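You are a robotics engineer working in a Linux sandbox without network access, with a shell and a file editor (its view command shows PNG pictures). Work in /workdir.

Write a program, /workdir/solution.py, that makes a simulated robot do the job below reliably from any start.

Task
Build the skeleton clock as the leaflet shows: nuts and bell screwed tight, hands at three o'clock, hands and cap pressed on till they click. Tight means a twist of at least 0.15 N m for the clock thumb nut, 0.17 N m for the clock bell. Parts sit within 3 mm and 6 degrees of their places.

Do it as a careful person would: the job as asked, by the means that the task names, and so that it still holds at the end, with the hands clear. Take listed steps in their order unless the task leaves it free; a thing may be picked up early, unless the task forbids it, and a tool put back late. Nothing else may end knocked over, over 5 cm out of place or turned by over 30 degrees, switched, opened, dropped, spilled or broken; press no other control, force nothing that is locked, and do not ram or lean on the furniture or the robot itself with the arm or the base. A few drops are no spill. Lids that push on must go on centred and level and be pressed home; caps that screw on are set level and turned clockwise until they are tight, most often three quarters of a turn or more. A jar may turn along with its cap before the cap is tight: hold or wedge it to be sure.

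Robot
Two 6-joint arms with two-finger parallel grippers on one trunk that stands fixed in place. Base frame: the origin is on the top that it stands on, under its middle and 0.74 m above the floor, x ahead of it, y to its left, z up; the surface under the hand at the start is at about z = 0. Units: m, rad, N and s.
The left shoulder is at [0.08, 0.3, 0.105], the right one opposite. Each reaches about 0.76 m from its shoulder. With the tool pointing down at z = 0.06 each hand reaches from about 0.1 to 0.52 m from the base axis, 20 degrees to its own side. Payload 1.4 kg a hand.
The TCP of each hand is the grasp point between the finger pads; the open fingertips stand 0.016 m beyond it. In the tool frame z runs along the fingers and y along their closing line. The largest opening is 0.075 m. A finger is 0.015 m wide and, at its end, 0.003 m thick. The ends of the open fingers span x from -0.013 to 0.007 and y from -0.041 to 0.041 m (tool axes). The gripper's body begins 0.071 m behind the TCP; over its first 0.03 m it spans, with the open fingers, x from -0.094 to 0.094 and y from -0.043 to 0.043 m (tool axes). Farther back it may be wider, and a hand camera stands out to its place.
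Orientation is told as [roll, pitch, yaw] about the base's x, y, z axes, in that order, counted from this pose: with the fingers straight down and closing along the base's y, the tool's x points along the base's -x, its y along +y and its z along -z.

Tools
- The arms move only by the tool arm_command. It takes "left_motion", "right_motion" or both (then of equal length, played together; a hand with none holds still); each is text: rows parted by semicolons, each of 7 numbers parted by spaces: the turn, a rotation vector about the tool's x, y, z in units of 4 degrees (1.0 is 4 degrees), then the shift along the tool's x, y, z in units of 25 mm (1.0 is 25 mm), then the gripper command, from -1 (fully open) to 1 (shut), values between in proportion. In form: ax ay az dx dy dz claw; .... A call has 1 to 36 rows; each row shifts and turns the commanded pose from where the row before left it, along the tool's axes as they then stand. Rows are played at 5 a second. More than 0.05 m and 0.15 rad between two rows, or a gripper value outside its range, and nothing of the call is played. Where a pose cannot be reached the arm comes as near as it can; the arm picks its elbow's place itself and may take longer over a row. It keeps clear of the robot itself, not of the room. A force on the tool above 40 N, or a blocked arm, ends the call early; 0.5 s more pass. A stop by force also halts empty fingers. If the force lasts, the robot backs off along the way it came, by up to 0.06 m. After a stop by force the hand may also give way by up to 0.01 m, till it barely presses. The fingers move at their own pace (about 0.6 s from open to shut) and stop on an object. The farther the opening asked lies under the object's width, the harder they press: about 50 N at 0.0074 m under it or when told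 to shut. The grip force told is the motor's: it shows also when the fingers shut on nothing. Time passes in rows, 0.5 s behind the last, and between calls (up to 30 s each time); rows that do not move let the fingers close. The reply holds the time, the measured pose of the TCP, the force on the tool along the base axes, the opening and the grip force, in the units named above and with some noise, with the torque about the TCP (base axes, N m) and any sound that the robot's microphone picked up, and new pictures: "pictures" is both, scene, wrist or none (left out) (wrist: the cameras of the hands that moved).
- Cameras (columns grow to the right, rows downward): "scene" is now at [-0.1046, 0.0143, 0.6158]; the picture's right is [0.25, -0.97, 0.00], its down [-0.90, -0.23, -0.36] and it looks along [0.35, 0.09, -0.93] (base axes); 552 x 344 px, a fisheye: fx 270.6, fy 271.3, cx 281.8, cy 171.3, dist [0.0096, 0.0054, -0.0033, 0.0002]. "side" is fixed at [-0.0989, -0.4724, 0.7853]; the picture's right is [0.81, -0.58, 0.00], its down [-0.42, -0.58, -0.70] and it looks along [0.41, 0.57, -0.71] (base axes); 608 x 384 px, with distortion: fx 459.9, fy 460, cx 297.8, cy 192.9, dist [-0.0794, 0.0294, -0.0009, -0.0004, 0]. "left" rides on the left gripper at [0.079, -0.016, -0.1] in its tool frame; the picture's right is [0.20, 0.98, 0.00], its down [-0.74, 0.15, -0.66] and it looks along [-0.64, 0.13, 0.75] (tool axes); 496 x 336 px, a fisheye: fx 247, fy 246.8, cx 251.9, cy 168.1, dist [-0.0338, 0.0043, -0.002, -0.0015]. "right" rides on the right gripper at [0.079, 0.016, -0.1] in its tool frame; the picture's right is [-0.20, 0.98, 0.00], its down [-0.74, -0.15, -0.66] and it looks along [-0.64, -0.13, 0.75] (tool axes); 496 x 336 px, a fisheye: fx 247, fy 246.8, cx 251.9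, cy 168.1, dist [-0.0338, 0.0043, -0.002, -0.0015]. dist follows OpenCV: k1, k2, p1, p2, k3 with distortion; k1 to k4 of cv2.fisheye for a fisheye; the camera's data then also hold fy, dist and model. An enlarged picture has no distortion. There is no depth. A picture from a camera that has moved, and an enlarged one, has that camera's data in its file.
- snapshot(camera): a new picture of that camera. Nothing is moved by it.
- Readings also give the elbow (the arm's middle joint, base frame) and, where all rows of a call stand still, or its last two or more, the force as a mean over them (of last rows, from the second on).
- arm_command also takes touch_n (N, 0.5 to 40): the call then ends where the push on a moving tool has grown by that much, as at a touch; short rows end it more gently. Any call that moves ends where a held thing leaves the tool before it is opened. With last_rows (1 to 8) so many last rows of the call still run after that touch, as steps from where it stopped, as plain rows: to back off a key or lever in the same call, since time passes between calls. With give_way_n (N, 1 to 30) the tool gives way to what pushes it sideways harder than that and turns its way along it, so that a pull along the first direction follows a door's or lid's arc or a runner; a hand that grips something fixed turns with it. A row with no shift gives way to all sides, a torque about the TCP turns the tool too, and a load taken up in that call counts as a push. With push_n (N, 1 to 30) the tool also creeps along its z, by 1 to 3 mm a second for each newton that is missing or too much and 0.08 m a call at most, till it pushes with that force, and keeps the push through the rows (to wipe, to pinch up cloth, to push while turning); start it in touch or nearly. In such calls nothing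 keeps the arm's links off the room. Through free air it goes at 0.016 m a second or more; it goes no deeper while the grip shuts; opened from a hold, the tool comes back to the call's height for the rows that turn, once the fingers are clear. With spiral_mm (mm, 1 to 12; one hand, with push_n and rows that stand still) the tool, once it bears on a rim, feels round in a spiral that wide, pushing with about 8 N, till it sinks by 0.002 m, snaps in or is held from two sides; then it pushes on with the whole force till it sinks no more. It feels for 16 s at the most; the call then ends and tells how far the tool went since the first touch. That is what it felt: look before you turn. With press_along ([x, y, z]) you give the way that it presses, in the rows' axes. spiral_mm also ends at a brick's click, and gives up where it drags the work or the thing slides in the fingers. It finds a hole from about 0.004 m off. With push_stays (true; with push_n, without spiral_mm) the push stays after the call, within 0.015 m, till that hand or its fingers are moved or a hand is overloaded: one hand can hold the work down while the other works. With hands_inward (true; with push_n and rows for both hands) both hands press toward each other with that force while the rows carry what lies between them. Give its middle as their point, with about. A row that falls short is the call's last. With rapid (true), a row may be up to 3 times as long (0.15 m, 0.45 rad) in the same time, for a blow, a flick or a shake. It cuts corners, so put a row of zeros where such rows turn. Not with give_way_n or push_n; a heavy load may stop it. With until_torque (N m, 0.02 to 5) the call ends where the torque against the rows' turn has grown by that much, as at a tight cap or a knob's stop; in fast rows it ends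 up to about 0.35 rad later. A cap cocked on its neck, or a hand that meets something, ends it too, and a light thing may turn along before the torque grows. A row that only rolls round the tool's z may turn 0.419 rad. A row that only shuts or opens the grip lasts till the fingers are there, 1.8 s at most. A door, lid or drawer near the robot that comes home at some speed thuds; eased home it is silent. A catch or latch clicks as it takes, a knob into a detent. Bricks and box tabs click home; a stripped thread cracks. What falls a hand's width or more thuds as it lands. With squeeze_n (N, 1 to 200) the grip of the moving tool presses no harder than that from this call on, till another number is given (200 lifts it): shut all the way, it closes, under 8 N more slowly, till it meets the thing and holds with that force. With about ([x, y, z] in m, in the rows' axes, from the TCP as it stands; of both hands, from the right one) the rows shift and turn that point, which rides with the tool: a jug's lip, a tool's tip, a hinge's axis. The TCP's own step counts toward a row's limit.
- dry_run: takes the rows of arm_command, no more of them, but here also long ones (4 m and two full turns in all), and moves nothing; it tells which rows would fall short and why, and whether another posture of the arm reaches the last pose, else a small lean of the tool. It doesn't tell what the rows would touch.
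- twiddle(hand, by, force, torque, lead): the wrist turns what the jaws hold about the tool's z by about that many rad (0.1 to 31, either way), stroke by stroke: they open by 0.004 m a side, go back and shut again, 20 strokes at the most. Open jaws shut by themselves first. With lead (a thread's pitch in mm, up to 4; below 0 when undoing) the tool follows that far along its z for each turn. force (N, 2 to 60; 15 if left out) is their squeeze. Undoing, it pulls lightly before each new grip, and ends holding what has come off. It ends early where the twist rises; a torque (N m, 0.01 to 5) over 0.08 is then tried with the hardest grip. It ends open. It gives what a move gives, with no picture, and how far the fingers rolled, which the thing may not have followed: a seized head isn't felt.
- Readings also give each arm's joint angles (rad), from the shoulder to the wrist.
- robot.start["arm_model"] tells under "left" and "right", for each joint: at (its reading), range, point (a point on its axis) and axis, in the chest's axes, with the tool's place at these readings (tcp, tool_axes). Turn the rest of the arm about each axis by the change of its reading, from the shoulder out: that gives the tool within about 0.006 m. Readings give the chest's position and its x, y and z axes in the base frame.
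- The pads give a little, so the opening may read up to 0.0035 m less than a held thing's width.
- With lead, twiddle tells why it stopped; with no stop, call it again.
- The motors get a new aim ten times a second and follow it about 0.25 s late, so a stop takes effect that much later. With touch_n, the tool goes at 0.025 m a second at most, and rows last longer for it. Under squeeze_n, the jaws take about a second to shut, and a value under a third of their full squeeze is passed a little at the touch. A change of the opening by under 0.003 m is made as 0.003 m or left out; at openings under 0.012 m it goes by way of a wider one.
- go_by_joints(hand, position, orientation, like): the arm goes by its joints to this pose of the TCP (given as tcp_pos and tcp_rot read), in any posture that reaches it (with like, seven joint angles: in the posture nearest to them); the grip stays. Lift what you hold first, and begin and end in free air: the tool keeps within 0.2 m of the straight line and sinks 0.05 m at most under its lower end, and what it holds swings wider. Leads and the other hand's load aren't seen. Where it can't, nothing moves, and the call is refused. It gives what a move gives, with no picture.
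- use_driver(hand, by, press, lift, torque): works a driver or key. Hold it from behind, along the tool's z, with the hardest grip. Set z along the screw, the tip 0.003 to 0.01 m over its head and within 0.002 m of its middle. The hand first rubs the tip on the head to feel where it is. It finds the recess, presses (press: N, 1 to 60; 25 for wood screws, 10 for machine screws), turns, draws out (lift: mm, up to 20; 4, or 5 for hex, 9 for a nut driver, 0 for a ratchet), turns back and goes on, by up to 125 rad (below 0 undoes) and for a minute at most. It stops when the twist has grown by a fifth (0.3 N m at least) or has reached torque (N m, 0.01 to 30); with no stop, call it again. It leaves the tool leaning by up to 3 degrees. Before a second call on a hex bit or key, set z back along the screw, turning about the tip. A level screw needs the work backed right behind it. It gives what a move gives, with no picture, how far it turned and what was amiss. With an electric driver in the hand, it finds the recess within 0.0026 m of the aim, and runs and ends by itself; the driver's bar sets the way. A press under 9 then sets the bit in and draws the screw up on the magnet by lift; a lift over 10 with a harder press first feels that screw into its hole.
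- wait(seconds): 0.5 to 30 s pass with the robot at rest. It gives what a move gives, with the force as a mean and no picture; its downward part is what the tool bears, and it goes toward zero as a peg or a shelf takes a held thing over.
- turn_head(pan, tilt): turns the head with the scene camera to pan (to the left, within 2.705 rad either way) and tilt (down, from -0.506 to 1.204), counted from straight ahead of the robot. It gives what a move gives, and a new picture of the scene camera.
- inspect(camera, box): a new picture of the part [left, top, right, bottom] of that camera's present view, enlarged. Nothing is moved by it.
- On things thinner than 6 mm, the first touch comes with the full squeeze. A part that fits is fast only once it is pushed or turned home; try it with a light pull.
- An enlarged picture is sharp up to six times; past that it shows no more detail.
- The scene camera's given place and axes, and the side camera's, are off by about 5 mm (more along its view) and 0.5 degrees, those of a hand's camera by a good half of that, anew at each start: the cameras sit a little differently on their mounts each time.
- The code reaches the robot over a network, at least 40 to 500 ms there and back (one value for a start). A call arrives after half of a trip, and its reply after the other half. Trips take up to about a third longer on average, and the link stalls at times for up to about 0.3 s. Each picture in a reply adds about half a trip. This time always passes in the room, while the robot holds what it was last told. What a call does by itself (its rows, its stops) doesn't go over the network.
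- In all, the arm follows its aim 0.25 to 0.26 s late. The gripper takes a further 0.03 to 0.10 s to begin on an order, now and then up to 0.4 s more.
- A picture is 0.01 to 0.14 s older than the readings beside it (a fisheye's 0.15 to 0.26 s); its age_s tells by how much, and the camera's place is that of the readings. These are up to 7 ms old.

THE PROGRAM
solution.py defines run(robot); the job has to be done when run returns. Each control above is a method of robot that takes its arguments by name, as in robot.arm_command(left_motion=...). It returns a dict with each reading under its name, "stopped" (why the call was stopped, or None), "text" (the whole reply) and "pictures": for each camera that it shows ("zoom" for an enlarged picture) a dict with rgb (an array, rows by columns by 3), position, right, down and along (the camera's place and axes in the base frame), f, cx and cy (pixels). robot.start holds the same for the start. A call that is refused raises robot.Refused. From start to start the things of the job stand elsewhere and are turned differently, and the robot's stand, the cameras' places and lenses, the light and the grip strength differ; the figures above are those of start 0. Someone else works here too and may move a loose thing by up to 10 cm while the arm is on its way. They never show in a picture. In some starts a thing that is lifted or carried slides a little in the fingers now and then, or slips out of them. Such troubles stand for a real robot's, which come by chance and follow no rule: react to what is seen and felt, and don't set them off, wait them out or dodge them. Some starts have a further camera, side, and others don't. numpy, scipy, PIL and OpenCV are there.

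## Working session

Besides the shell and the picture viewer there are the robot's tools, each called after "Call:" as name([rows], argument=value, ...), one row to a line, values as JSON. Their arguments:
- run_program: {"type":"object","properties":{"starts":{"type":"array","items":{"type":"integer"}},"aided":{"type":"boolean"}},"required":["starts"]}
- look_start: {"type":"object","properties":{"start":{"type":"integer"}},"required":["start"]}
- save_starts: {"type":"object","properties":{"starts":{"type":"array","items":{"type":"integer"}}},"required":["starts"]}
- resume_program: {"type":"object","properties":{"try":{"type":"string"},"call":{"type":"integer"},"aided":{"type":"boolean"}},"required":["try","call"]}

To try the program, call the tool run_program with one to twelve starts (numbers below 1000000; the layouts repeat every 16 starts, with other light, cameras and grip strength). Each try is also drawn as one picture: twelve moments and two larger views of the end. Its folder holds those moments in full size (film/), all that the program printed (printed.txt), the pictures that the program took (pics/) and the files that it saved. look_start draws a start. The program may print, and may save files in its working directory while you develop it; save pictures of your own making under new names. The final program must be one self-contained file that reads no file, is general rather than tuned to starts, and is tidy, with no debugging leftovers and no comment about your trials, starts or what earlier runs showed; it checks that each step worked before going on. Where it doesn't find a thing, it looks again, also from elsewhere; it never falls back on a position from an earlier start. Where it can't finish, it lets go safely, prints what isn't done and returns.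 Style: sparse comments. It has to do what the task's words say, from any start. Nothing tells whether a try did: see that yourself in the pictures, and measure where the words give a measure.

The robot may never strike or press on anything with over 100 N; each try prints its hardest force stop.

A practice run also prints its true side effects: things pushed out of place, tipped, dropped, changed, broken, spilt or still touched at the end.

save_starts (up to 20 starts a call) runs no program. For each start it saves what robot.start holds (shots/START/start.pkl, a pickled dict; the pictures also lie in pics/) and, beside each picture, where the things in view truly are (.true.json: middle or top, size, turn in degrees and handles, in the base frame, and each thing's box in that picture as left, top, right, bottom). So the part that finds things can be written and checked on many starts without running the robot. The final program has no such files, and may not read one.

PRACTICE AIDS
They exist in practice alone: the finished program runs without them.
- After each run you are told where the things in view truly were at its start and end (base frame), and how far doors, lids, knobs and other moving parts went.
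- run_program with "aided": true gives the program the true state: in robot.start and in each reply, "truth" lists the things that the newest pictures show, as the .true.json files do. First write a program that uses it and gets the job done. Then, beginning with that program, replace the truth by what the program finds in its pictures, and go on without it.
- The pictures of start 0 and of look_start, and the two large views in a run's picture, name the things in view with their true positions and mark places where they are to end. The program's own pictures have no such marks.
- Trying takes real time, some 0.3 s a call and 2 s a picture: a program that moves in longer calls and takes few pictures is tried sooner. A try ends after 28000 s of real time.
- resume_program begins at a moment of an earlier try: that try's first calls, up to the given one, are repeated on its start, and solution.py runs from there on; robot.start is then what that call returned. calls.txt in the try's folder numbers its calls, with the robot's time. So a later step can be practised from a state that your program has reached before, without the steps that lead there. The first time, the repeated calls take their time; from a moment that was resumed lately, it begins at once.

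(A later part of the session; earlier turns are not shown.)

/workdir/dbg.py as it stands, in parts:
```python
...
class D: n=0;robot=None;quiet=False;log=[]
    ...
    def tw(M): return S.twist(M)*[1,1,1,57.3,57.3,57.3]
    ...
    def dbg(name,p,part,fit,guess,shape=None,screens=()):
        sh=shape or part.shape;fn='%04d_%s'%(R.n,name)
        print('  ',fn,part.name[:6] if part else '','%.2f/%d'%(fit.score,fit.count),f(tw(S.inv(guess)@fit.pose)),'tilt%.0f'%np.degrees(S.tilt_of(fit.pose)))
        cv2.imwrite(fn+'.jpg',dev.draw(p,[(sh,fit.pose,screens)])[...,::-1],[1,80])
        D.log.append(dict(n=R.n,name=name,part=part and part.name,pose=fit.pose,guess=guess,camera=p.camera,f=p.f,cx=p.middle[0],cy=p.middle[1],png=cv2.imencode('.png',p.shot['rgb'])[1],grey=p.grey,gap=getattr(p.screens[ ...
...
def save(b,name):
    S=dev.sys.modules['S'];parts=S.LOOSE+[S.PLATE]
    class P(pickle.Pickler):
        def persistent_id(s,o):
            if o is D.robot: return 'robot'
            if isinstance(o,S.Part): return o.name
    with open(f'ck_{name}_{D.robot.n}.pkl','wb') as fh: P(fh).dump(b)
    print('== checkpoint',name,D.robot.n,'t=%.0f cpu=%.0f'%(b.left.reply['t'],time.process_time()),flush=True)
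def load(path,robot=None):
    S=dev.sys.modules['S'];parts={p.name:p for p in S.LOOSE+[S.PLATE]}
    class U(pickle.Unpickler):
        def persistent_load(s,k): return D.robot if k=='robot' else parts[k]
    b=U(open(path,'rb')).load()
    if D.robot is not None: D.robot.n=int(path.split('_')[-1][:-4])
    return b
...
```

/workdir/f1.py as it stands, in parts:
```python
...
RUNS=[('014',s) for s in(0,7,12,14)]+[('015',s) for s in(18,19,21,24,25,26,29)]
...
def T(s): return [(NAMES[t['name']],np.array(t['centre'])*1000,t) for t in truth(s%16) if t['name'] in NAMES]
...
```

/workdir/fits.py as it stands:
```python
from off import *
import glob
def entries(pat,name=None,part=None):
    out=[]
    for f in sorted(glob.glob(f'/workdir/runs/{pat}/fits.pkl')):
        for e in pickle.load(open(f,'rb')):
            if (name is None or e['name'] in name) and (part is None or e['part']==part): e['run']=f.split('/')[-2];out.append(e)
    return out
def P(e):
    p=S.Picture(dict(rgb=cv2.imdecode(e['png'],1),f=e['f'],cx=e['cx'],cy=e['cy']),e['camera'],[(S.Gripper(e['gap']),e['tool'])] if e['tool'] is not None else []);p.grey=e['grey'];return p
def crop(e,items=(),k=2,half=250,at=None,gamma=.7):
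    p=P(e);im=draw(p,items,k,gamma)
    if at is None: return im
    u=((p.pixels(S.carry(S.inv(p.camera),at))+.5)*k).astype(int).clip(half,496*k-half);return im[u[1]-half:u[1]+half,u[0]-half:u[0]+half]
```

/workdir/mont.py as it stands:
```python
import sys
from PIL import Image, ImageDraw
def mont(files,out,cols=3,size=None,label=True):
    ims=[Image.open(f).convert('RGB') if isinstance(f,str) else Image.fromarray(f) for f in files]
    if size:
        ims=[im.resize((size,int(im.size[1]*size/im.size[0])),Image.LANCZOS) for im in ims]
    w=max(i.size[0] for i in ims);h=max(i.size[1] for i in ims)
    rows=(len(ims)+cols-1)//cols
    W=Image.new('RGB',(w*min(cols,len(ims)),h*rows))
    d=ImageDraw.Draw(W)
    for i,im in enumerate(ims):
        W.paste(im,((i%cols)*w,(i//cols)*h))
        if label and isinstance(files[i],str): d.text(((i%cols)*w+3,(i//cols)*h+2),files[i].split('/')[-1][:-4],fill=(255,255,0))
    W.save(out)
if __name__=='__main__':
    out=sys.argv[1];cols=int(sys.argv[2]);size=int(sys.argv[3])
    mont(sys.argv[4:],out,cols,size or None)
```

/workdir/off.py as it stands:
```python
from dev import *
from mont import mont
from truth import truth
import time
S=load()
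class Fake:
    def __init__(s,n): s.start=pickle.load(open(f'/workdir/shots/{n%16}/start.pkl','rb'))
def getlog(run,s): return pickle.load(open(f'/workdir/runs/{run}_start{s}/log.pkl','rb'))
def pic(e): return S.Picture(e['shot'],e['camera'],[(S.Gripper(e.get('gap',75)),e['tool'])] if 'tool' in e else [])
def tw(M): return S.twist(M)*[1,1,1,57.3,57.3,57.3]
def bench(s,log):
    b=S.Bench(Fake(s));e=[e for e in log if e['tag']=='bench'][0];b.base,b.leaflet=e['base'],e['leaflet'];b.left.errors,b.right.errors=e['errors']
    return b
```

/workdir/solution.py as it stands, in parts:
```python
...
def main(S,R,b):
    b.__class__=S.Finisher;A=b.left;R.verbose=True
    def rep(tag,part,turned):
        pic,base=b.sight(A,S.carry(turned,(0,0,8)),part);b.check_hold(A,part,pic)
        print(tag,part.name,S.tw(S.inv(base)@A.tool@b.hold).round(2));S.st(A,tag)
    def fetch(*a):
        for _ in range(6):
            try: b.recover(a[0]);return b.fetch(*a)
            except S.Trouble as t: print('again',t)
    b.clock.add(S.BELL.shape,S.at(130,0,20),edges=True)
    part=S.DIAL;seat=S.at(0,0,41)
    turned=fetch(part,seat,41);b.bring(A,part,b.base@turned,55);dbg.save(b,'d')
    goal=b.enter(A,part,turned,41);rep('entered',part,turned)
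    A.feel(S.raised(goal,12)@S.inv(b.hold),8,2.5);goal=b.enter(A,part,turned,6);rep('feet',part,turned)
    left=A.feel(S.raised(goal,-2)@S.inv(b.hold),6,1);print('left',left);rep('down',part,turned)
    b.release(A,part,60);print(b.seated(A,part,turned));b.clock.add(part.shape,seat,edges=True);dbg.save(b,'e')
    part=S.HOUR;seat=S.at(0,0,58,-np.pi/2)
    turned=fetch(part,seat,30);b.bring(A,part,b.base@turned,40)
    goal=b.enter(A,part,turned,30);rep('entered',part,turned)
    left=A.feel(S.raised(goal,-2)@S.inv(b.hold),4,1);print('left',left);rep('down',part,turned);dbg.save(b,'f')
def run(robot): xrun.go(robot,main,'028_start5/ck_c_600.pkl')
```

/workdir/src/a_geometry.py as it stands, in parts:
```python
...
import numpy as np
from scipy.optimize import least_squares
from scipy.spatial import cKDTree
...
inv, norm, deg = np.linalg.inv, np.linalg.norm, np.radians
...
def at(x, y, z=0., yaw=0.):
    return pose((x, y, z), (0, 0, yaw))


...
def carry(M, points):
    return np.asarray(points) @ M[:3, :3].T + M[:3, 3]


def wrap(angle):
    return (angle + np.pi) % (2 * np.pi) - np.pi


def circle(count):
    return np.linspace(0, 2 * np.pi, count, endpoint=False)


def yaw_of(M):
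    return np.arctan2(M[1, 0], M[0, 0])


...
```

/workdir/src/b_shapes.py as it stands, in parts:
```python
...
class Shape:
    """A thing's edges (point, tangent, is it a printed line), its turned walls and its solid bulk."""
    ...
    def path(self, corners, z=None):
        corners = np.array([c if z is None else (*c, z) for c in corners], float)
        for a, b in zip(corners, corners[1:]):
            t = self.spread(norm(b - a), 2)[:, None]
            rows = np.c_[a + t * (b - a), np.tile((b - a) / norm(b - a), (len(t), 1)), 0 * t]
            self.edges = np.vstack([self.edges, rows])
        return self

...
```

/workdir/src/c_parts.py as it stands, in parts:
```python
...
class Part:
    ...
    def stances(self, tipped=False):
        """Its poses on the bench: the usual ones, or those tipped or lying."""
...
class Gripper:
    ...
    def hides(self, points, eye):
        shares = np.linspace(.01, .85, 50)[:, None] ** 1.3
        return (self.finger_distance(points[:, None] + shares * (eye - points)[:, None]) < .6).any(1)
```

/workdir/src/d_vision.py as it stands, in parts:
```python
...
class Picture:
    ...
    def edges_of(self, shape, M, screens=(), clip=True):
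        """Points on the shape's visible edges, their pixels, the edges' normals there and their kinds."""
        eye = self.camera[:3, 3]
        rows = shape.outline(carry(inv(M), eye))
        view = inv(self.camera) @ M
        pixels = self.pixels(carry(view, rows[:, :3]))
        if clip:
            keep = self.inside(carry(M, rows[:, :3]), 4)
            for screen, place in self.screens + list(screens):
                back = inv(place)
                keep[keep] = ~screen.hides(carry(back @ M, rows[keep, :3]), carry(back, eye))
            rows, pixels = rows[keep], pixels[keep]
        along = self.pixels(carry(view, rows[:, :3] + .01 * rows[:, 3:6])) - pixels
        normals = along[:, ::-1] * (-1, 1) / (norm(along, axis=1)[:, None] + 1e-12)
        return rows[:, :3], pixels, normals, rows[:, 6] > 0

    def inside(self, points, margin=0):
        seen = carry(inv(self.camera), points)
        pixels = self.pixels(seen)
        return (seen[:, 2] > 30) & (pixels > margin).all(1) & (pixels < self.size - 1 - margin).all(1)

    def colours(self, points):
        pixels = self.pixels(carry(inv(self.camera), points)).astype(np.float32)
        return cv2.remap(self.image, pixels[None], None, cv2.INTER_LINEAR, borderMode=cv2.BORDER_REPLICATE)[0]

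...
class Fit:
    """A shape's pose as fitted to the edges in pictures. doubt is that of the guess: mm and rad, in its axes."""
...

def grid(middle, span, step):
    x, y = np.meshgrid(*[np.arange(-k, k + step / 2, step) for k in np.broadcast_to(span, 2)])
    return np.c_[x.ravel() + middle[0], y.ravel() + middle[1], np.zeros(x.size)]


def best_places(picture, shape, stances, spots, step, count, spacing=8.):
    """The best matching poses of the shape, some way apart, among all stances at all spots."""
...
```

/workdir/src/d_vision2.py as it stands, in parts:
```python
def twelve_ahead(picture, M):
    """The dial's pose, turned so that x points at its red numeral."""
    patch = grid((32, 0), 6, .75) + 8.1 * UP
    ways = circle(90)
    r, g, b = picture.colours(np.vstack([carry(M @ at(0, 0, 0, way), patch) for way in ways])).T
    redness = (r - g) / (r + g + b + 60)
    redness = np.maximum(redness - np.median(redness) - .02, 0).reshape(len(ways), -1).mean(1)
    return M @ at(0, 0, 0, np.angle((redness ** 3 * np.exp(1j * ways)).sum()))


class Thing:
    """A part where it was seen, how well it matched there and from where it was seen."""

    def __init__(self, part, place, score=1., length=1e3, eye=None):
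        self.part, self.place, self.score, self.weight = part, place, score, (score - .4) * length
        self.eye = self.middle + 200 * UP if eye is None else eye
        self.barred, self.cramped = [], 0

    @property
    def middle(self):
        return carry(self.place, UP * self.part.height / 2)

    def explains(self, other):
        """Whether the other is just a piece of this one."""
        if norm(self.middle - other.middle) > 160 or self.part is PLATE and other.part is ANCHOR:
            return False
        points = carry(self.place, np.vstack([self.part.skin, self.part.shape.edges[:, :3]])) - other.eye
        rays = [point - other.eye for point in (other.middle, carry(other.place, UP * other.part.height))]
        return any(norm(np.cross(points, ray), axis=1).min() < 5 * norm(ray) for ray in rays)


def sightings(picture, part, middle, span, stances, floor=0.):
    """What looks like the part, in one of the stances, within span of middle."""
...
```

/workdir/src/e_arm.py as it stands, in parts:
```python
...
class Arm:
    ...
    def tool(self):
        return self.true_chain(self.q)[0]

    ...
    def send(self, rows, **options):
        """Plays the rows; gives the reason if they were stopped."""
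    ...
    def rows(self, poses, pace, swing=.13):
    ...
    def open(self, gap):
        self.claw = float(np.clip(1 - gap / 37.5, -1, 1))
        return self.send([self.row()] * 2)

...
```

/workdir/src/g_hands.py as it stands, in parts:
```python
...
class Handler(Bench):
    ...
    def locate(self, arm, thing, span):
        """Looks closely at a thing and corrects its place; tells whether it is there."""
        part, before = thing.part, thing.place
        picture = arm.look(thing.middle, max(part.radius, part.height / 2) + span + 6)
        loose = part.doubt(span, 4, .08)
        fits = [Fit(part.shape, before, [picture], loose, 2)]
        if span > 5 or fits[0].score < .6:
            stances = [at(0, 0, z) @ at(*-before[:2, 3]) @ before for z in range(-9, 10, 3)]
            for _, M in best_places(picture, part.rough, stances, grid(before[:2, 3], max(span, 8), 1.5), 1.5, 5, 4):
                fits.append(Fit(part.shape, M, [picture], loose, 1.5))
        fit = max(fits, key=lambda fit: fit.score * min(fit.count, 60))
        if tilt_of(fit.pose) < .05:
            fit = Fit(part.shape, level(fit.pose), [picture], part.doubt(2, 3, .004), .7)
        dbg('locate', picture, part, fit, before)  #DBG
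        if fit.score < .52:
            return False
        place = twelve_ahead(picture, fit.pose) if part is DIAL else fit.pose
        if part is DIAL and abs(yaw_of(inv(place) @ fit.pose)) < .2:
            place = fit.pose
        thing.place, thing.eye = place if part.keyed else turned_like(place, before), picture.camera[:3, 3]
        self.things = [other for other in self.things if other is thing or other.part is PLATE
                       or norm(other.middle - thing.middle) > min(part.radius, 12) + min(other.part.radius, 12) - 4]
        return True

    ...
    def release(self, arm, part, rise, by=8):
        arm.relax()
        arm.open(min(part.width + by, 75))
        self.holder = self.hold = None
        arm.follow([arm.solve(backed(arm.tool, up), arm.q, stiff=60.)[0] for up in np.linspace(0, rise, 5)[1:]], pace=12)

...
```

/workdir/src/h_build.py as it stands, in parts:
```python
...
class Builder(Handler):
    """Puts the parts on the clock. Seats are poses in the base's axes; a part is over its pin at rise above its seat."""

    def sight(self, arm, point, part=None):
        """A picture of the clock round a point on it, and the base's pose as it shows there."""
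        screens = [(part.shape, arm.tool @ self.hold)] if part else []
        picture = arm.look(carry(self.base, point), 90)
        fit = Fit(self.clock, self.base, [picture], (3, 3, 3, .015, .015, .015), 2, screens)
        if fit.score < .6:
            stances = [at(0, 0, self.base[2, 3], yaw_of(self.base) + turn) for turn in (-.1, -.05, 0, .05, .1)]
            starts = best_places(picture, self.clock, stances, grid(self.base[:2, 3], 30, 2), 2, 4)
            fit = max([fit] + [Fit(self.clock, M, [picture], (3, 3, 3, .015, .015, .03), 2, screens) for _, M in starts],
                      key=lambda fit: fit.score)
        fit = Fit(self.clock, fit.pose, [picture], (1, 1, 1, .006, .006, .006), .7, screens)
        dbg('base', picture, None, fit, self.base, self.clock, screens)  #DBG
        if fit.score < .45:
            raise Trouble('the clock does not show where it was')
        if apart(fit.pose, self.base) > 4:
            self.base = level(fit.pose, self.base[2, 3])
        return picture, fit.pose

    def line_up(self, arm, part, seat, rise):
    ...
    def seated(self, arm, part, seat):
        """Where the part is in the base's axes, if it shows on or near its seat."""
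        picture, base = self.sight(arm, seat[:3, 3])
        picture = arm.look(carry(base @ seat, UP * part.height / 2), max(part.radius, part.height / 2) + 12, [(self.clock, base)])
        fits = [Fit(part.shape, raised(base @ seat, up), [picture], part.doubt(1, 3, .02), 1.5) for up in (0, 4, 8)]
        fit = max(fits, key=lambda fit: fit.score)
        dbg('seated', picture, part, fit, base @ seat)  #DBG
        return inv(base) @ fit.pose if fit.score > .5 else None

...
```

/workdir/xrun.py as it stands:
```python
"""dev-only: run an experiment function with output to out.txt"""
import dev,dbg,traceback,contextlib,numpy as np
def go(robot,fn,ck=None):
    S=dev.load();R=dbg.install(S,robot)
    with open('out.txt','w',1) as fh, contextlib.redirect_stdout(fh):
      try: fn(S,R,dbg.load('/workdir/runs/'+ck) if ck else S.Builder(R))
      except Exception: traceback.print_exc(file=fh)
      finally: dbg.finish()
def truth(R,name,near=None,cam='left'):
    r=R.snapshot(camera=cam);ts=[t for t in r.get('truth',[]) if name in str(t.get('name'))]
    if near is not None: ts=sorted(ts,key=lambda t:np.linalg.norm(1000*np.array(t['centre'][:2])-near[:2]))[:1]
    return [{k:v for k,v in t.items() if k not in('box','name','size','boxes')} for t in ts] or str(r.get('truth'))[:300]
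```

```bash
cd /workdir; d=$(ls -d runs/*_start5 | tail -1); echo $d; grep -v -E '_base|_hold' $d/out.txt | cut -c1-170
```

```text
runs/029_start5
plan dial [ 429. -239.   19.] 0.84 tilt 0 merit 0.52 lean 0.85
   0603_locate dial 0.87/503 [3.3 0.1 1.7 -0.1 -0.4 -0.1] tilt0
again the dial lies otherwise than it seemed
plan dial [ 432. -239.   21.] 0.84 tilt 0 merit 0.54 lean 0.85
   0606_locate dial 0.81/498 [-0.1 -2.5 1.4 0.0 -0.1 0.3] tilt0
   0610_locate dial 0.81/477 [-0.6 -0.9 -1.8 0.0 0.2 -0.2] tilt0
   > 614 arm_command stopped in row 5 (left hand): the force on the tool changed by as much as was asked; the commanded pose now lies on the row's line, as far along as t
   0616_locate dial 0.75/443 [0.1 0.7 0.8 0.1 -0.1 0.6] tilt0
   618 shut tip [431.0 -242.9 29.8] lag [0.8 0.8 0.3] F [-4.9 6.9 -0.4] M [-0.10 -0.03 -0.05] gap 19.1 
== checkpoint d 622 t=818 cpu=4
   miss [-3.74 -3.62 14.43] [-0.3   0.7  -0.38]
   miss [-1.46  1.82  4.33] [-0.27  0.38  0.55]
   miss [0.63 0.72 3.53] [-0.22 -0.16  0.24]
   miss [0.81 0.85 1.81] [0.15 0.07 0.17]
   miss [ 0.33 -0.08  1.92] [ 0.38  0.16 -0.15]
   632 entered -1.3 tip [311.4 127.4 115.7] lag [-3.3 -0.9 1.7] F [1.7 -4.1 1.6] M [-0.02 0.06 0.01] gap 19.1 
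entered dial [-0.    0.64 74.14 -0.06 -0.    0.  ]
   633 entered tip [311.7 127.4 116.2] lag [-2.9 -1.0 1.8] F [1.7 -4.1 1.6] M [-0.02 0.06 0.01] gap 19.1 
   miss [-0.11  0.48  7.82] [-0.24 -0.39  0.14]
   miss [-0.23  0.58  3.92] [ 0.1  -0.17  0.14]
   miss [-0.28  0.57  2.12] [0.33 0.07 0.16]
   miss [0.49 0.31 2.15] [ 0.1   0.04 -0.14]
   miss [0.37 0.42 2.06] [ 0.05  0.04 -0.02]
   miss [0.08 0.59 1.3 ] [ 0.08  0.04 -0.22]
   miss [0.03 0.57 1.26] [ 0.09  0.05 -0.24]
   649 entered 0.8 tip [311.4 124.7 83.0] lag [-2.3 -2.8 2.2] F [0.2 0.3 3.0] M [0.11 0.16 -0.05] gap 19.1 
feet dial [ 0.2  -0.86 41.24 -0.03 -0.31  0.19]
   650 feet tip [311.1 124.8 83.4] lag [-2.1 -2.8 2.7] F [0.2 0.3 3.0] M [0.11 0.16 -0.05] gap 19.1 
   > 651 arm_command stopped in row 3 (left hand): the force on the tool changed by as much as was asked; the commanded pose now lies on the row's line, as far along as t
   > 652 arm_command stopped in row 3 (left hand): the force on the tool changed by as much as was asked; the commanded pose now lies on the row's line, as far along as t
left 1.6475862040489273
down dial [ 0.55 -0.7  41.18 -0.07 -0.13  0.11]
   653 down tip [312.0 125.7 83.4] lag [0.1 0.5 0.4] F [1.1 -2.9 3.5] M [0.02 0.05 0.02] gap 19.1 stopped in row 3 (left hand): the force 
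Traceback (most recent call last):
  File "/workdir/xrun.py", line 6, in go
    try: fn(S,R,dbg.load('/workdir/runs/'+ck) if ck else S.Builder(R))
         ~~^^^^^^^^^^^^^^^^^^^^^^^^^^^^^^^^^^^^^^^^^^^^^^^^^^^^^^^^^^^
  File "solution.py", line 18, in main
    b.release(A,part,60);print(b.seated(A,part,turned));b.clock.add(part.shape,seat,edges=True);dbg.save(b,'e')
                               ~~~~~~~~^^^^^^^^^^^^^^^
  File "S", line 1395, in seated
  File "S", line 1355, in sight
S.Trouble: the clock does not show where it was
```

```bash
cd /workdir; grep -E '_base|_hold' runs/029_start5/out.txt | tail -8; ls runs/029_start5/*.jpg | tail -4; python mont.py v/a.png 3 500 $(ls runs/029_start5/*.jpg | tail -3)
```

```text
   0645_hold dial 0.73/421 [0.0 0.0 -0.0 0.0 -0.0 -0.2] tilt1
   0647_base  0.72/1165 [-0.7 -0.1 -0.8 0.4 0.2 0.4] tilt0
   0647_hold dial 0.73/421 [-0.0 0.0 0.0 0.0 0.0 -0.0] tilt1
   0650_base  0.73/1113 [-0.7 -0.2 -0.7 0.3 0.3 0.5] tilt0
   0650_hold dial 0.70/421 [0.1 -0.1 0.0 -0.1 0.0 0.1] tilt0
   0653_base  0.74/1121 [-0.1 0.7 -0.6 0.4 0.2 0.7] tilt0
   0653_hold dial 0.71/422 [-0.0 0.0 0.0 -0.0 0.4 -0.0] tilt0
   0656_base  0.44/1387 [-0.1 2.3 -1.1 0.6 0.2 0.5] tilt1
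runs/029_start5/0650_hold.jpg
runs/029_start5/0653_base.jpg
runs/029_start5/0653_hold.jpg
runs/029_start5/0656_base.jpg
```

View /workdir/v/a.png

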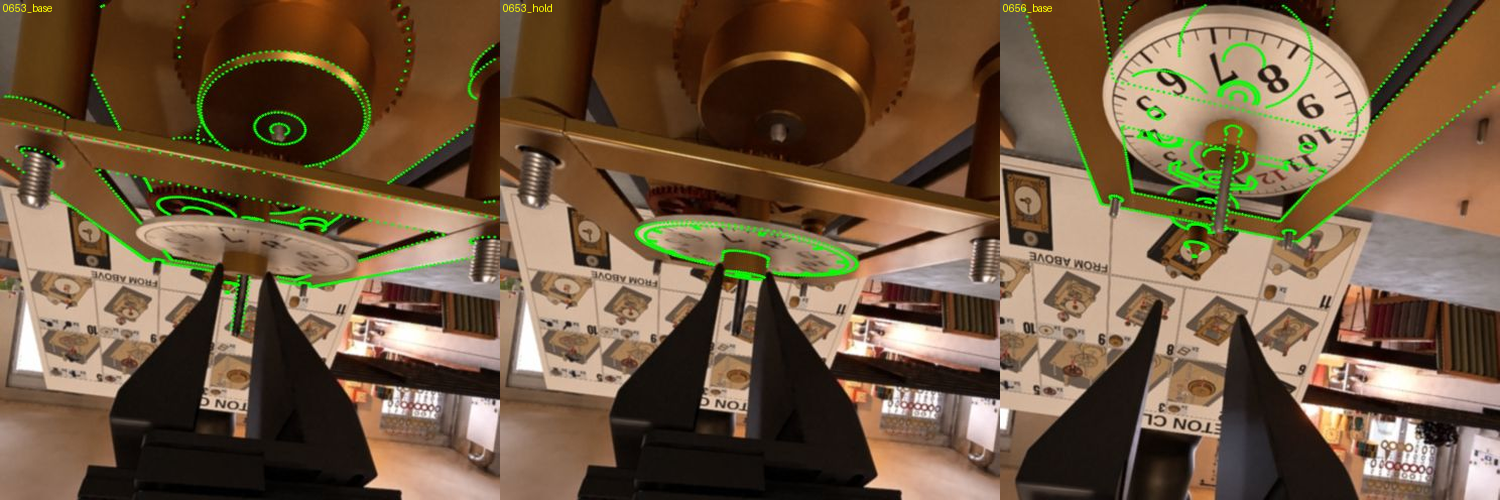

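```bash
cd /workdir; cat > t7.py <<'E'
from fits import *
np.set_printoptions(suppress=True,precision=1)
es=entries('029_start5',part='dial')
for e in es[:7]:
    p=P(e);print(e['n'],e['name'],'guess %.1f fit %.1f twelve %.1f'%tuple(np.degrees([S.yaw_of(e['guess']),S.yaw_of(e['pose']),S.yaw_of(S.twelve_ahead(p,e['pose']))])))
ims=[crop(e,[(S.DIAL.shape,e['pose']),(S.Shape().path([(12,0,8.1),(28,0,8.1)]),e['pose'])],k=1)[...,::-1] for e in es[:3]]
cv2.imwrite('v/a.png',np.hstack([cv2.resize(i,(500,500)) for i in ims]))
E
python t7.py
```

```text
603 locate guess -13.0 fit -13.1 twelve -61.5
606 locate guess -61.5 fit -61.2 twelve -54.6
610 locate guess -61.2 fit -61.5 twelve -54.7
616 locate guess -61.5 fit -60.8 twelve -53.5
620 hold guess -60.7 fit -61.0 twelve -55.7
622 hold guess -2.5 fit -1.9 twelve 4.8
623 hold guess -1.9 fit -1.4 twelve 4.4
```

View /workdir/v/a.png

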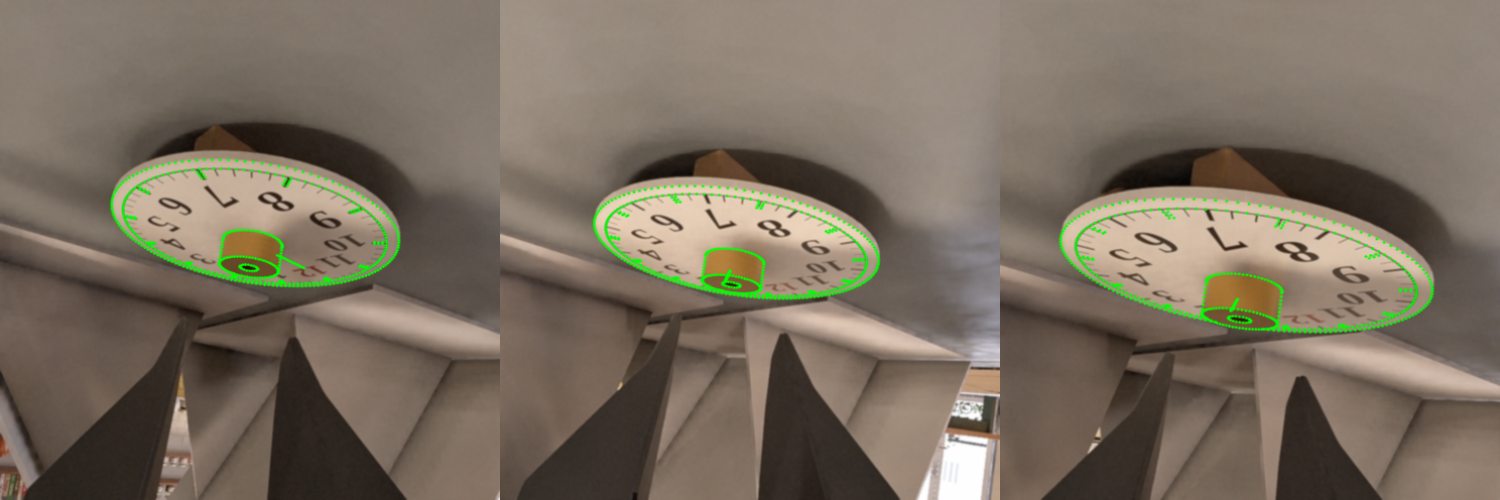

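```bash
cd /workdir; python - <<'E'
p='src/d_vision.py';s=open(p).read()
s=s.replace("""            keep = self.inside(carry(M, rows[:, :3]), 4)
            for screen, place in self.screens + list(screens):
                back = inv(place)
                keep[keep] = ~screen.hides(carry(back @ M, rows[keep, :3]), carry(back, eye))
""","""            keep = self.visible(carry(M, rows[:, :3]), screens)
""")
s=s.replace("""    def colours(self, points):""","""    def visible(self, points, screens=()):
        keep = self.inside(points, 4)
        for screen, place in self.screens + list(screens):
            back = inv(place)
            keep[keep] = ~screen.hides(carry(back, points[keep]), carry(back, self.camera[:3, 3]))
        return keep

    def colours(self, points):""")
open(p,'w').write(s)
p='src/d_vision2.py';s=open(p).read()
a=s.index('def twelve_ahead');b=s.index('class Thing')
s=s[:a]+'''def twelve_ahead(picture, M):
    """The dial's pose, turned so that x points at the red numeral, or where that does not show, at the nearest hour."""
    hub = [(Shape().rod(12, 8.2, 18), M)]

    def tints(patch, ways):
        points = np.vstack([carry(M @ at(0, 0, 8.1, way), patch) for way in ways])
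        return picture.colours(points).reshape(len(ways), -1, 3), picture.visible(points, hub).reshape(len(ways), -1)

    ways = circle(360)
    colours, seen = tints([(r, 0, 0) for r in (40.3, 41, 41.7)], ways)
    light = colours.mean((1, 2))
    dark = np.clip(1 - light / (median_filter(light, 15, mode='wrap') + 1), 0, 1) * seen.all(1)
    hours = np.angle(dark ** 2 @ np.exp(12j * ways)) / 12 + circle(12)
    colours, seen = tints(grid((32, 0), (4.5, 5.5), .5), hours)
    r, g, b = np.moveaxis(colours / (np.percentile(colours, 75, axis=1, keepdims=True) + 1), -1, 0)
    red = ((r - g - abs(g - b) > .08) & seen).mean(1)
    return M @ at(0, 0, 0, hours[red.argmax() if red.max() > 2 * np.sort(red)[-2] + .03 else 0])


'''+s[b:]
open(p,'w').write(s)
p='src/a_geometry.py';s=open(p).read()
s=s.replace("from scipy.optimize","from scipy.ndimage import median_filter\nfrom scipy.optimize")
open(p,'w').write(s)
p='src/g_hands.py';s=open(p).read()
s=s.replace("""        if part is DIAL and abs(yaw_of(inv(place) @ fit.pose)) < .2:
            place = fit.pose
""","")
open(p,'w').write(s)
E
cat > t7.py <<'E'
from fits import *
np.set_printoptions(suppress=True,precision=1)
es=entries('029_start5',part='dial')
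for e in es[:12]+es[-3:]:
    p=P(e);print(e['n'],e['name'],'guess %.1f fit %.1f twelve %.1f'%tuple(np.degrees([S.yaw_of(e['guess']),S.yaw_of(e['pose']),S.yaw_of(S.twelve_ahead(p,e['pose']))])))
E
python t7.py; cat off.py f1.py | head -60; cat f6.py
```

```text
603 locate guess -13.0 fit -13.1 twelve -13.0
606 locate guess -61.5 fit -61.2 twelve -13.0
610 locate guess -61.2 fit -61.5 twelve -13.1
616 locate guess -61.5 fit -60.8 twelve -73.1
620 hold guess -60.7 fit -61.0 twelve -12.0
622 hold guess -2.5 fit -1.9 twelve 46.7
623 hold guess -1.9 fit -1.4 twelve -13.6
625 hold guess -0.4 fit -0.5 twelve -12.5
627 hold guess -1.1 fit -1.1 twelve -13.1
629 hold guess -1.1 fit -1.2 twelve -13.3
631 hold guess -1.4 fit -1.4 twelve -13.4
633 hold guess -1.3 fit -1.2 twelve -13.1
647 hold guess -1.6 fit -1.6 twelve -13.6
650 hold guess -1.2 fit -1.1 twelve -13.1
653 hold guess -1.0 fit -1.0 twelve -12.8
from dev import *
from mont import mont
from truth import truth
import time
S=load()
class Fake:
    def __init__(s,n): s.start=pickle.load(open(f'/workdir/shots/{n%16}/start.pkl','rb'))
def getlog(run,s): return pickle.load(open(f'/workdir/runs/{run}_start{s}/log.pkl','rb'))
def pic(e): return S.Picture(e['shot'],e['camera'],[(S.Gripper(e.get('gap',75)),e['tool'])] if 'tool' in e else [])
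def tw(M): return S.twist(M)*[1,1,1,57.3,57.3,57.3]
def bench(s,log):
    b=S.Bench(Fake(s));e=[e for e in log if e['tag']=='bench'][0];b.base,b.leaflet=e['base'],e['leaflet'];b.left.errors,b.right.errors=e['errors']
    return b
from off import *
NAMES={'spring barrel':'barrel','large brass wheel':'brass wheel','copper wheel':'copper wheel','steel escape wheel':'escape wheel','blue anchor':'anchor','clock pillar':'pillar','front plate':'front plate','enamel clock face':'dial','clock thumb nut':'thumb nut','short hour hand':'hour hand'}
RUNS=[('014',s) for s in(0,7,12,14)]+[('015',s) for s in(18,19,21,24,25,26,29)]
PARTS=[S.BARREL,S.BRASS,S.COPPER,S.ESCAPE,S.ANCHOR,S.PILLAR,S.NUT,S.BELL,S.DIAL,S.HOUR,S.MINUTE,S.CAP]
def T(s): return [(NAMES[t['name']],np.array(t['centre'])*1000,t) for t in truth(s%16) if t['name'] in NAMES]
if __name__=='__main__':
  out=[]
  for run,s in RUNS[:6]:
    log=getlog(run,s);tr=T(s);t0=time.time()
    for i,e in enumerate(log):
        if e['tag']!='tile': continue
        p=pic(e);spots=S.grid(e['spot'],80,2.5);spots=spots[S.norm(spots[:,:2]-e['spot'][:2],axis=1)<80]
        for part in PARTS:
            n={'anchor':12,'hour hand':16,'minute hand':24}.get(part.name,1)
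            for sc,M in S.best_places(p,part.shape,[S.at(0,0,4,a) for a in np.arange(n)*2*np.pi/n],spots,2.5,2,20):
                if sc<.12: continue
                f=S.Fit(part.shape,M,[p],(4,4,6,.03,.03,.15 if part.keyed else 1e-4),2)
                d=min([S.norm(c[:2]-f.pose[:2,3]) for nme,c,_ in tr if nme==part.name],default=999)
                out.append((run,s,i,part.name,sc,f.score,f.count,d,f.pose))
    print(s,time.time()-t0)
  pickle.dump(out,open('f1.pkl','wb'))
  for part in PARTS:
    o=[x for x in out if x[3]==part.name]
    print(part.name);print('  true',' '.join('%.2f/%.2f'%x[4:6] for x in sorted(o,key=lambda x:-x[5]) if x[7]<25)[:330]);print('  false',' '.join('%.2f/%.2f'%x[4:6] for x in sorted(o,key=lambda x:-x[5]) if x[7]>=25)[:160])
from f1 import *
from multiprocessing import Pool
def one(a):
    run,s=a;log=getlog(run,s);b=bench(s,log);t0=time.time();e=[e for e in log if e['tag']=='bench'][0];b.things=[S.Thing(S.PLATE,e['plate'])]
    E=[e for e in log if e['tag']=='tile'];tiles=[(e['spot'],pic(e)) for e in E]
    for side in('left','right'):
        P=[p for e,(_,p) in zip(E,tiles) if e['side']==side];g=np.median([p.grey for p in P],0)
        for p in P:p.grey=g
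    b.notice(tiles,S.LOOSE);t1=time.time();miss=[part for part in S.LOOSE if len(b.loose(part,.62))<part.count];b.notice(tiles,miss,True)
    tr=T(s);out=[]
    for part in S.LOOSE:
        row=[]
        for t in b.loose(part)[:part.count+1]:
            d=min([S.norm(c[:2]-t.middle[:2]) for nme,c,_ in tr if nme==part.name],default=None);tl=np.degrees(S.tilt_of(t.place))
            row.append('%.2f%s%s'%(t.score,'' if d is None or d<25 else 'X','(%d°)'%tl if tl>4 else ''))
        out.append(part.name[:3]+' '+','.join(row))
    print(s,'%d+%ds'%(t1-t0,time.time()-t1),[p.name[:3] for p in miss],' '.join(out),flush=True)
    return s,[(t.part.name,t.place,t.score) for t in b.things]
if __name__=='__main__':
    pickle.dump(dict(Pool(2).map(one,RUNS,1)),open('f6.pkl','wb'))
```

```bash
cd /workdir; cat > f12.py <<'E'
from f1 import *
for run,s in RUNS:
    if s==18: continue
    log=getlog(run,s);n,c,t=[x for x in T(s) if x[0]=='dial'][0];row=[]
    for e in log:
        if e['tag']=='tile' and S.norm(e['spot'][:2]-c[:2])<100:
            for th in S.sightings(pic(e),S.DIAL,e['spot'],90,S.DIAL.stances()):
                if S.norm(th.middle[:2]-c[:2])<30: row.append('%.2f:%.0f'%(th.score,np.degrees(S.wrap(S.yaw_of(th.place)-np.radians(t['yaw']+90)))))
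    print(s,row)
E
python f12.py
```

```text
0 ['0.93:1', '0.46:-6', '0.94:1', '0.94:1', '0.94:1']
7 ['0.92:-1', '0.92:-1', '0.92:-1', '0.94:-1', '0.94:-1', '0.94:-1']
12 ['0.92:1', '0.91:1', '0.93:0', '0.93:0', '0.93:0']
14 ['0.86:-0', '0.86:-0', '0.49:0', '0.90:0', '0.90:0']
19 []
21 ['0.91:-1', '0.92:-1', '0.92:-1', '0.89:-1', '0.89:-1', '0.89:-1']
24 ['0.88:-1', '0.88:-1', '0.50:-1']
25 ['0.90:-0', '0.90:-0', '0.92:-0', '0.92:-0', '0.92:-0', '0.89:-1', '0.89:-1', '0.89:-1']
26 ['0.90:-0', '0.90:-0', '0.88:-1', '0.88:-1', '0.88:-1']
29 ['0.48:-2', '0.48:-1', '0.87:-0', '0.88:-1', '0.45:0', '0.88:-1']
```

```bash
cd /workdir; python - <<'E'
p='src/h_build.py';s=open(p).read()
s=s.replace("""    def sight(self, arm, point, part=None):
        \"\"\"A picture of the clock round a point on it, and the base's pose as it shows there.\"\"\"
        screens = [(part.shape, arm.tool @ self.hold)] if part else []
""","""    def sight(self, arm, point, part=None, place=None):
        \"\"\"A picture of the clock round a point on it, and the base's pose as it shows there behind the part.\"\"\"
        screens = [(part.shape, arm.tool @ self.hold if place is None else place)] if part else []
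""")
s=s.replace("picture, base = self.sight(arm, seat[:3, 3])","picture, base = self.sight(arm, seat[:3, 3], part, self.base @ seat)")
open(p,'w').write(s)
s=open('solution.py').read()
s=s.replace("dbg.save(b,'f')\n","""dbg.save(b,'f')
    for F in (6,10,14,18,24,30):
        A.send([A.row()]*14,push_n=F,press_along=[float(k) for k in -A.tool[2,:3]]);print([k for k in A.reply if not k.startswith(('left','right'))]);rep('push%d'%F,part,turned)
    b.release(A,part,50);print(S.tw(b.seated(A,part,turned)));dbg.save(b,'g')
""")
open('solution.py','w').write(s)
E
```

```text
(no output)
```

Call:
resume_program(try="028_start5", call=600)

```text
start 5: the program ran to its end; ended at 819 s after 23 calls; force stops 0; side effects: sk dial is still touched; picture: runs/030_start5/film.png
truly, at the start (base frame, m): spring barrel middle [0.274, 0.519, 0.008], turned 80.0 degrees; large brass wheel middle [0.174, 0.284, 0.017], turned -20.0 degrees; copper wheel middle [0.122, 0.411, 0.019], turned -8.0 degrees; steel escape wheel middle [0.539, 0.474, 0.021], turned 23.0 degrees; blue anchor middle [0.277, 0.368, 0.031], turned -56.0 degrees; clock pillar middle [0.349, 0.59, 0.022], turned -111.0 degrees; clock pillar middle [0.353, 0.409, 0.032], turned -94.0 degrees; clock pillar middle [0.437, 0.302, 0.032], turned -4.0 degrees; clock pillar middle [0.381, 0.541, 0.022], turned -10.0 degrees; front plate middle [0.38, -0.055, 0.014], turned -90.0 degrees; enamel clock face middle [0.424, -0.231, 0.015], turned -102.0 degrees; clock thumb nut middle [0.094, 0.131, 0.007], turned 161.0 degrees; clock thumb nut middle [0.174, -0.079, 0.007], turned 45.0 degrees; clock thumb nut middle [0.204, -0.139, 0.007], turned -9.0 degrees; clock thumb nut middle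 [0.144, -0.13, 0.007], turned 125.0 degrees; short hour hand middle [0.206, -0.209, 0.005], turned -109.0 degrees
truly, at the end (base frame, m): spring barrel middle [0.252, 0.13, 0.033], turned -147.0 degrees; large brass wheel middle [0.295, 0.13, 0.042], turned 38.0 degrees; copper wheel middle [0.323, 0.103, 0.044], turned -145.0 degrees; steel escape wheel middle [0.344, 0.13, 0.046], turned -23.0 degrees; blue anchor middle [0.368, 0.13, 0.046], turned -90.0 degrees; clock pillar middle [0.23, 0.185, 0.047], turned -142.0 degrees; clock pillar middle [0.38, 0.075, 0.047], turned -142.0 degrees; clock pillar middle [0.38, 0.185, 0.047], turned -21.0 degrees; clock pillar middle [0.23, 0.075, 0.047], turned -86.0 degrees; front plate middle [0.305, 0.13, 0.071], turned -90.0 degrees; enamel clock face middle [0.294, 0.129, 0.118], turned -90.0 degrees; clock thumb nut middle [0.094, 0.131, 0.007], turned 161.0 degrees; clock thumb nut middle [0.174, -0.079, 0.007], turned 45.0 degrees; clock thumb nut middle [0.204, -0.139, 0.007], turned -9.0 degrees; clock thumb nut middle [0.144, -0.13, 0.007], turned 125.0 degrees; short hour hand middle [0.206, -0.209, 0.005], turned -109.0 degrees
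```

```bash
cd /workdir; d=$(ls -d runs/*_start5 | tail -1); echo $d; grep -v -E '_base|_hold|as much as was asked' $d/out.txt | cut -c1-200
```

```text
runs/030_start5
plan dial [ 429. -239.   19.] 0.84 tilt 0 merit 0.52 lean 0.85
   0603_locate dial 0.86/503 [3.3 -0.0 1.6 -0.1 -0.4 -0.1] tilt0
   0606_locate dial 0.82/469 [-0.8 -0.3 -0.6 -0.0 0.0 -0.1] tilt0
   0610_locate dial 0.75/443 [-1.3 -0.4 0.2 0.1 0.1 -0.2] tilt0
   612 shut tip [429.7 -242.2 25.9] lag [-0.9 1.0 -0.5] F [6.6 -7.9 0.5] M [-0.02 0.00 -0.10] gap 19.4 
== checkpoint d 616 t=809 cpu=2
   miss [-2.13  2.71 16.22] [ 1.07  1.67 -0.61]
   miss [1.22 1.35 4.34] [ 0.23 -0.54 -0.73]
   miss [-1.26 -1.62  3.26] [-0.28 -0.23 -0.69]
Traceback (most recent call last):
  File "/workdir/xrun.py", line 6, in go
    try: fn(S,R,dbg.load('/workdir/runs/'+ck) if ck else S.Builder(R))
         ~~^^^^^^^^^^^^^^^^^^^^^^^^^^^^^^^^^^^^^^^^^^^^^^^^^^^^^^^^^^^
  File "solution.py", line 15, in main
    goal=b.enter(A,part,turned,41);rep('entered',part,turned)
  File "S", line 1388, in enter
  File "S", line 1375, in line_up
  File "S", line 1367, in sight
S.Trouble: the clock does not show where it was
```

```bash
cd /workdir; grep -E '_base|_hold' runs/030_start5/out.txt | tail -8; python mont.py v/a.png 3 500 $(ls runs/030_start5/*base.jpg | tail -3)
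```

```text
   0616_hold dial 0.78/402 [-0.2 -0.3 0.3 0.1 -0.0 -0.8] tilt2
   0617_base  0.70/1703 [-0.9 1.0 -2.4 0.1 -0.0 0.7] tilt0
   0617_hold dial 0.70/402 [0.0 -0.1 -0.0 -0.0 -0.1 -0.1] tilt2
   0619_base  0.70/1684 [-1.7 -0.7 -2.4 0.0 0.0 0.4] tilt0
   0619_hold dial 0.72/402 [0.0 -0.0 -0.0 0.0 0.0 -0.0] tilt1
   0621_base  0.70/1699 [-1.2 -0.4 -2.5 0.0 0.1 0.6] tilt0
   0621_hold dial 0.71/403 [-0.1 -0.0 -0.0 0.0 0.1 -0.0] tilt0
   0623_base  0.41/1660 [-2.7 -0.2 -1.5 1.0 0.6 2.7] tilt1
```

View /workdir/v/a.png

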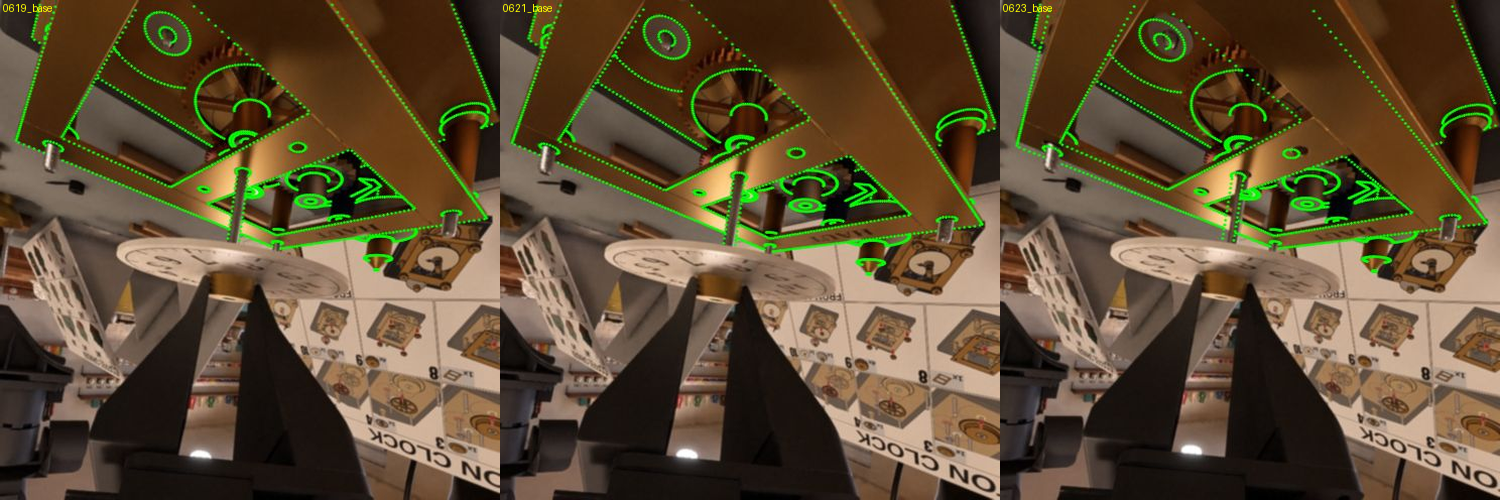

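```bash
cd /workdir; python - <<'E'
p='src/h_build.py';s=open(p).read()
a=s.index("        fit = Fit(self.clock, self.base, [picture], (3, 3, 3, .015");b=s.index("        fit = Fit(self.clock, fit.pose, [picture], (1, 1, 1")
s=s[:a]+"""        doubt = 3, 3, 3, .015, .015, .02
        fit = Fit(self.clock, self.base @ self.drift, [picture], doubt, 2, screens)
        if fit.score < .62:
            stances = [at(0, 0, self.base[2, 3] + up, yaw_of(self.base) + turn)
                       for up, turn in product(range(-6, 7, 3), (-.09, -.045, 0, .045, .09))]
            starts = [M for _, M in best_places(picture, self.clock, stances, grid(self.base[:2, 3], 24, 2), 2, 4, 4)]
            fit = best_of([fit] + [Fit(self.clock, M, [picture], doubt, 2, screens) for M in [self.base] + starts])
"""+s[b:]
s=s.replace("""        return picture, fit.pose
""","""        self.drift = inv(self.base) @ fit.pose
        return picture, fit.pose
""")
s=s.replace("""above its seat.\"\"\"
""","""above its seat.\"\"\"
    drift = np.eye(4)
""",1)
open(p,'w').write(s)
p='src/d_vision.py';s=open(p).read()
s=s.replace("def grid(middle","def best_of(fits):\n    return max(fits, key=lambda fit: fit.score)\n\n\ndef grid(middle")
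open(p,'w').write(s)
E
cat > t7.py <<'E'
from fits import *
import dbg
b=dbg.load('runs/030_start5/ck_d_616.pkl');S.dbg=lambda *a:print(round(a[3].score,2),tw(S.inv(a[4])@a[3].pose).round(1))
es=entries('030_start5',name='base')
for e in es[::-1]:
    b.drift=np.eye(4);b.left.look=lambda *a:P(e);t=time.time()
    try: b.sight(b.left,(0,0,0),S.DIAL,e['tool']@b.hold)
    except S.Trouble as x: print(x)
    print(time.time()-t)
E
python t7.py
```

```text
0.72 [-0.8  0.8 -2.5  0.3  0.2  0.9]
2.0209801197052
0.7 [-1.2 -0.4 -2.4  0.1  0.1  0.6]
1.9187901020050049
0.72 [-1.6 -0.8 -2.3  0.2  0.2  0.5]
1.9298102855682373
0.71 [-0.5  0.7 -2.6  0.2 -0.   0.9]
1.9198963642120361
```

Call:
resume_program(try="028_start5", call=600)

```text
start 5: the program ran to its end; ended at 1909 s after 673 calls; force stops 0; side effects: none; picture: runs/031_start5/film.png
truly, at the start (base frame, m): spring barrel middle [0.274, 0.519, 0.008], turned 80.0 degrees; large brass wheel middle [0.174, 0.284, 0.017], turned -20.0 degrees; copper wheel middle [0.122, 0.411, 0.019], turned -8.0 degrees; steel escape wheel middle [0.539, 0.474, 0.021], turned 23.0 degrees; blue anchor middle [0.277, 0.368, 0.031], turned -56.0 degrees; clock pillar middle [0.349, 0.59, 0.022], turned -111.0 degrees; clock pillar middle [0.353, 0.409, 0.032], turned -94.0 degrees; clock pillar middle [0.437, 0.302, 0.032], turned -4.0 degrees; clock pillar middle [0.381, 0.541, 0.022], turned -10.0 degrees; front plate middle [0.38, -0.055, 0.014], turned -90.0 degrees; enamel clock face middle [0.424, -0.231, 0.015], turned -102.0 degrees; clock thumb nut middle [0.094, 0.131, 0.007], turned 161.0 degrees; clock thumb nut middle [0.174, -0.079, 0.007], turned 45.0 degrees; clock thumb nut middle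 [0.204, -0.139, 0.007], turned -9.0 degrees; clock thumb nut middle [0.144, -0.13, 0.007], turned 125.0 degrees; short hour hand middle [0.206, -0.209, 0.005], turned -109.0 degrees
truly, at the end (base frame, m): spring barrel middle [0.252, 0.13, 0.033], turned -147.0 degrees; large brass wheel middle [0.295, 0.13, 0.042], turned 38.0 degrees; copper wheel middle [0.323, 0.103, 0.044], turned -145.0 degrees; steel escape wheel middle [0.344, 0.13, 0.046], turned -23.0 degrees; blue anchor middle [0.368, 0.13, 0.046], turned -90.0 degrees; clock pillar middle [0.23, 0.185, 0.047], turned -142.0 degrees; clock pillar middle [0.38, 0.075, 0.047], turned -142.0 degrees; clock pillar middle [0.38, 0.185, 0.047], turned -21.0 degrees; clock pillar middle [0.23, 0.075, 0.047], turned -86.0 degrees; front plate middle [0.305, 0.13, 0.071], turned -90.0 degrees; enamel clock face middle [0.296, 0.13, 0.075], turned -90.0 degrees; clock thumb nut middle [0.094, 0.131, 0.007], turned 161.0 degrees; clock thumb nut middle [0.174, -0.079, 0.007], turned 45.0 degrees; clock thumb nut middle [0.204, -0.139, 0.007], turned -9.0 degrees; clock thumb nut middle [0.144, -0.13, 0.007], turned 125.0 degrees; short hour hand middle [0.155, -0.001, 0.005], turned -131.0 degrees
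```

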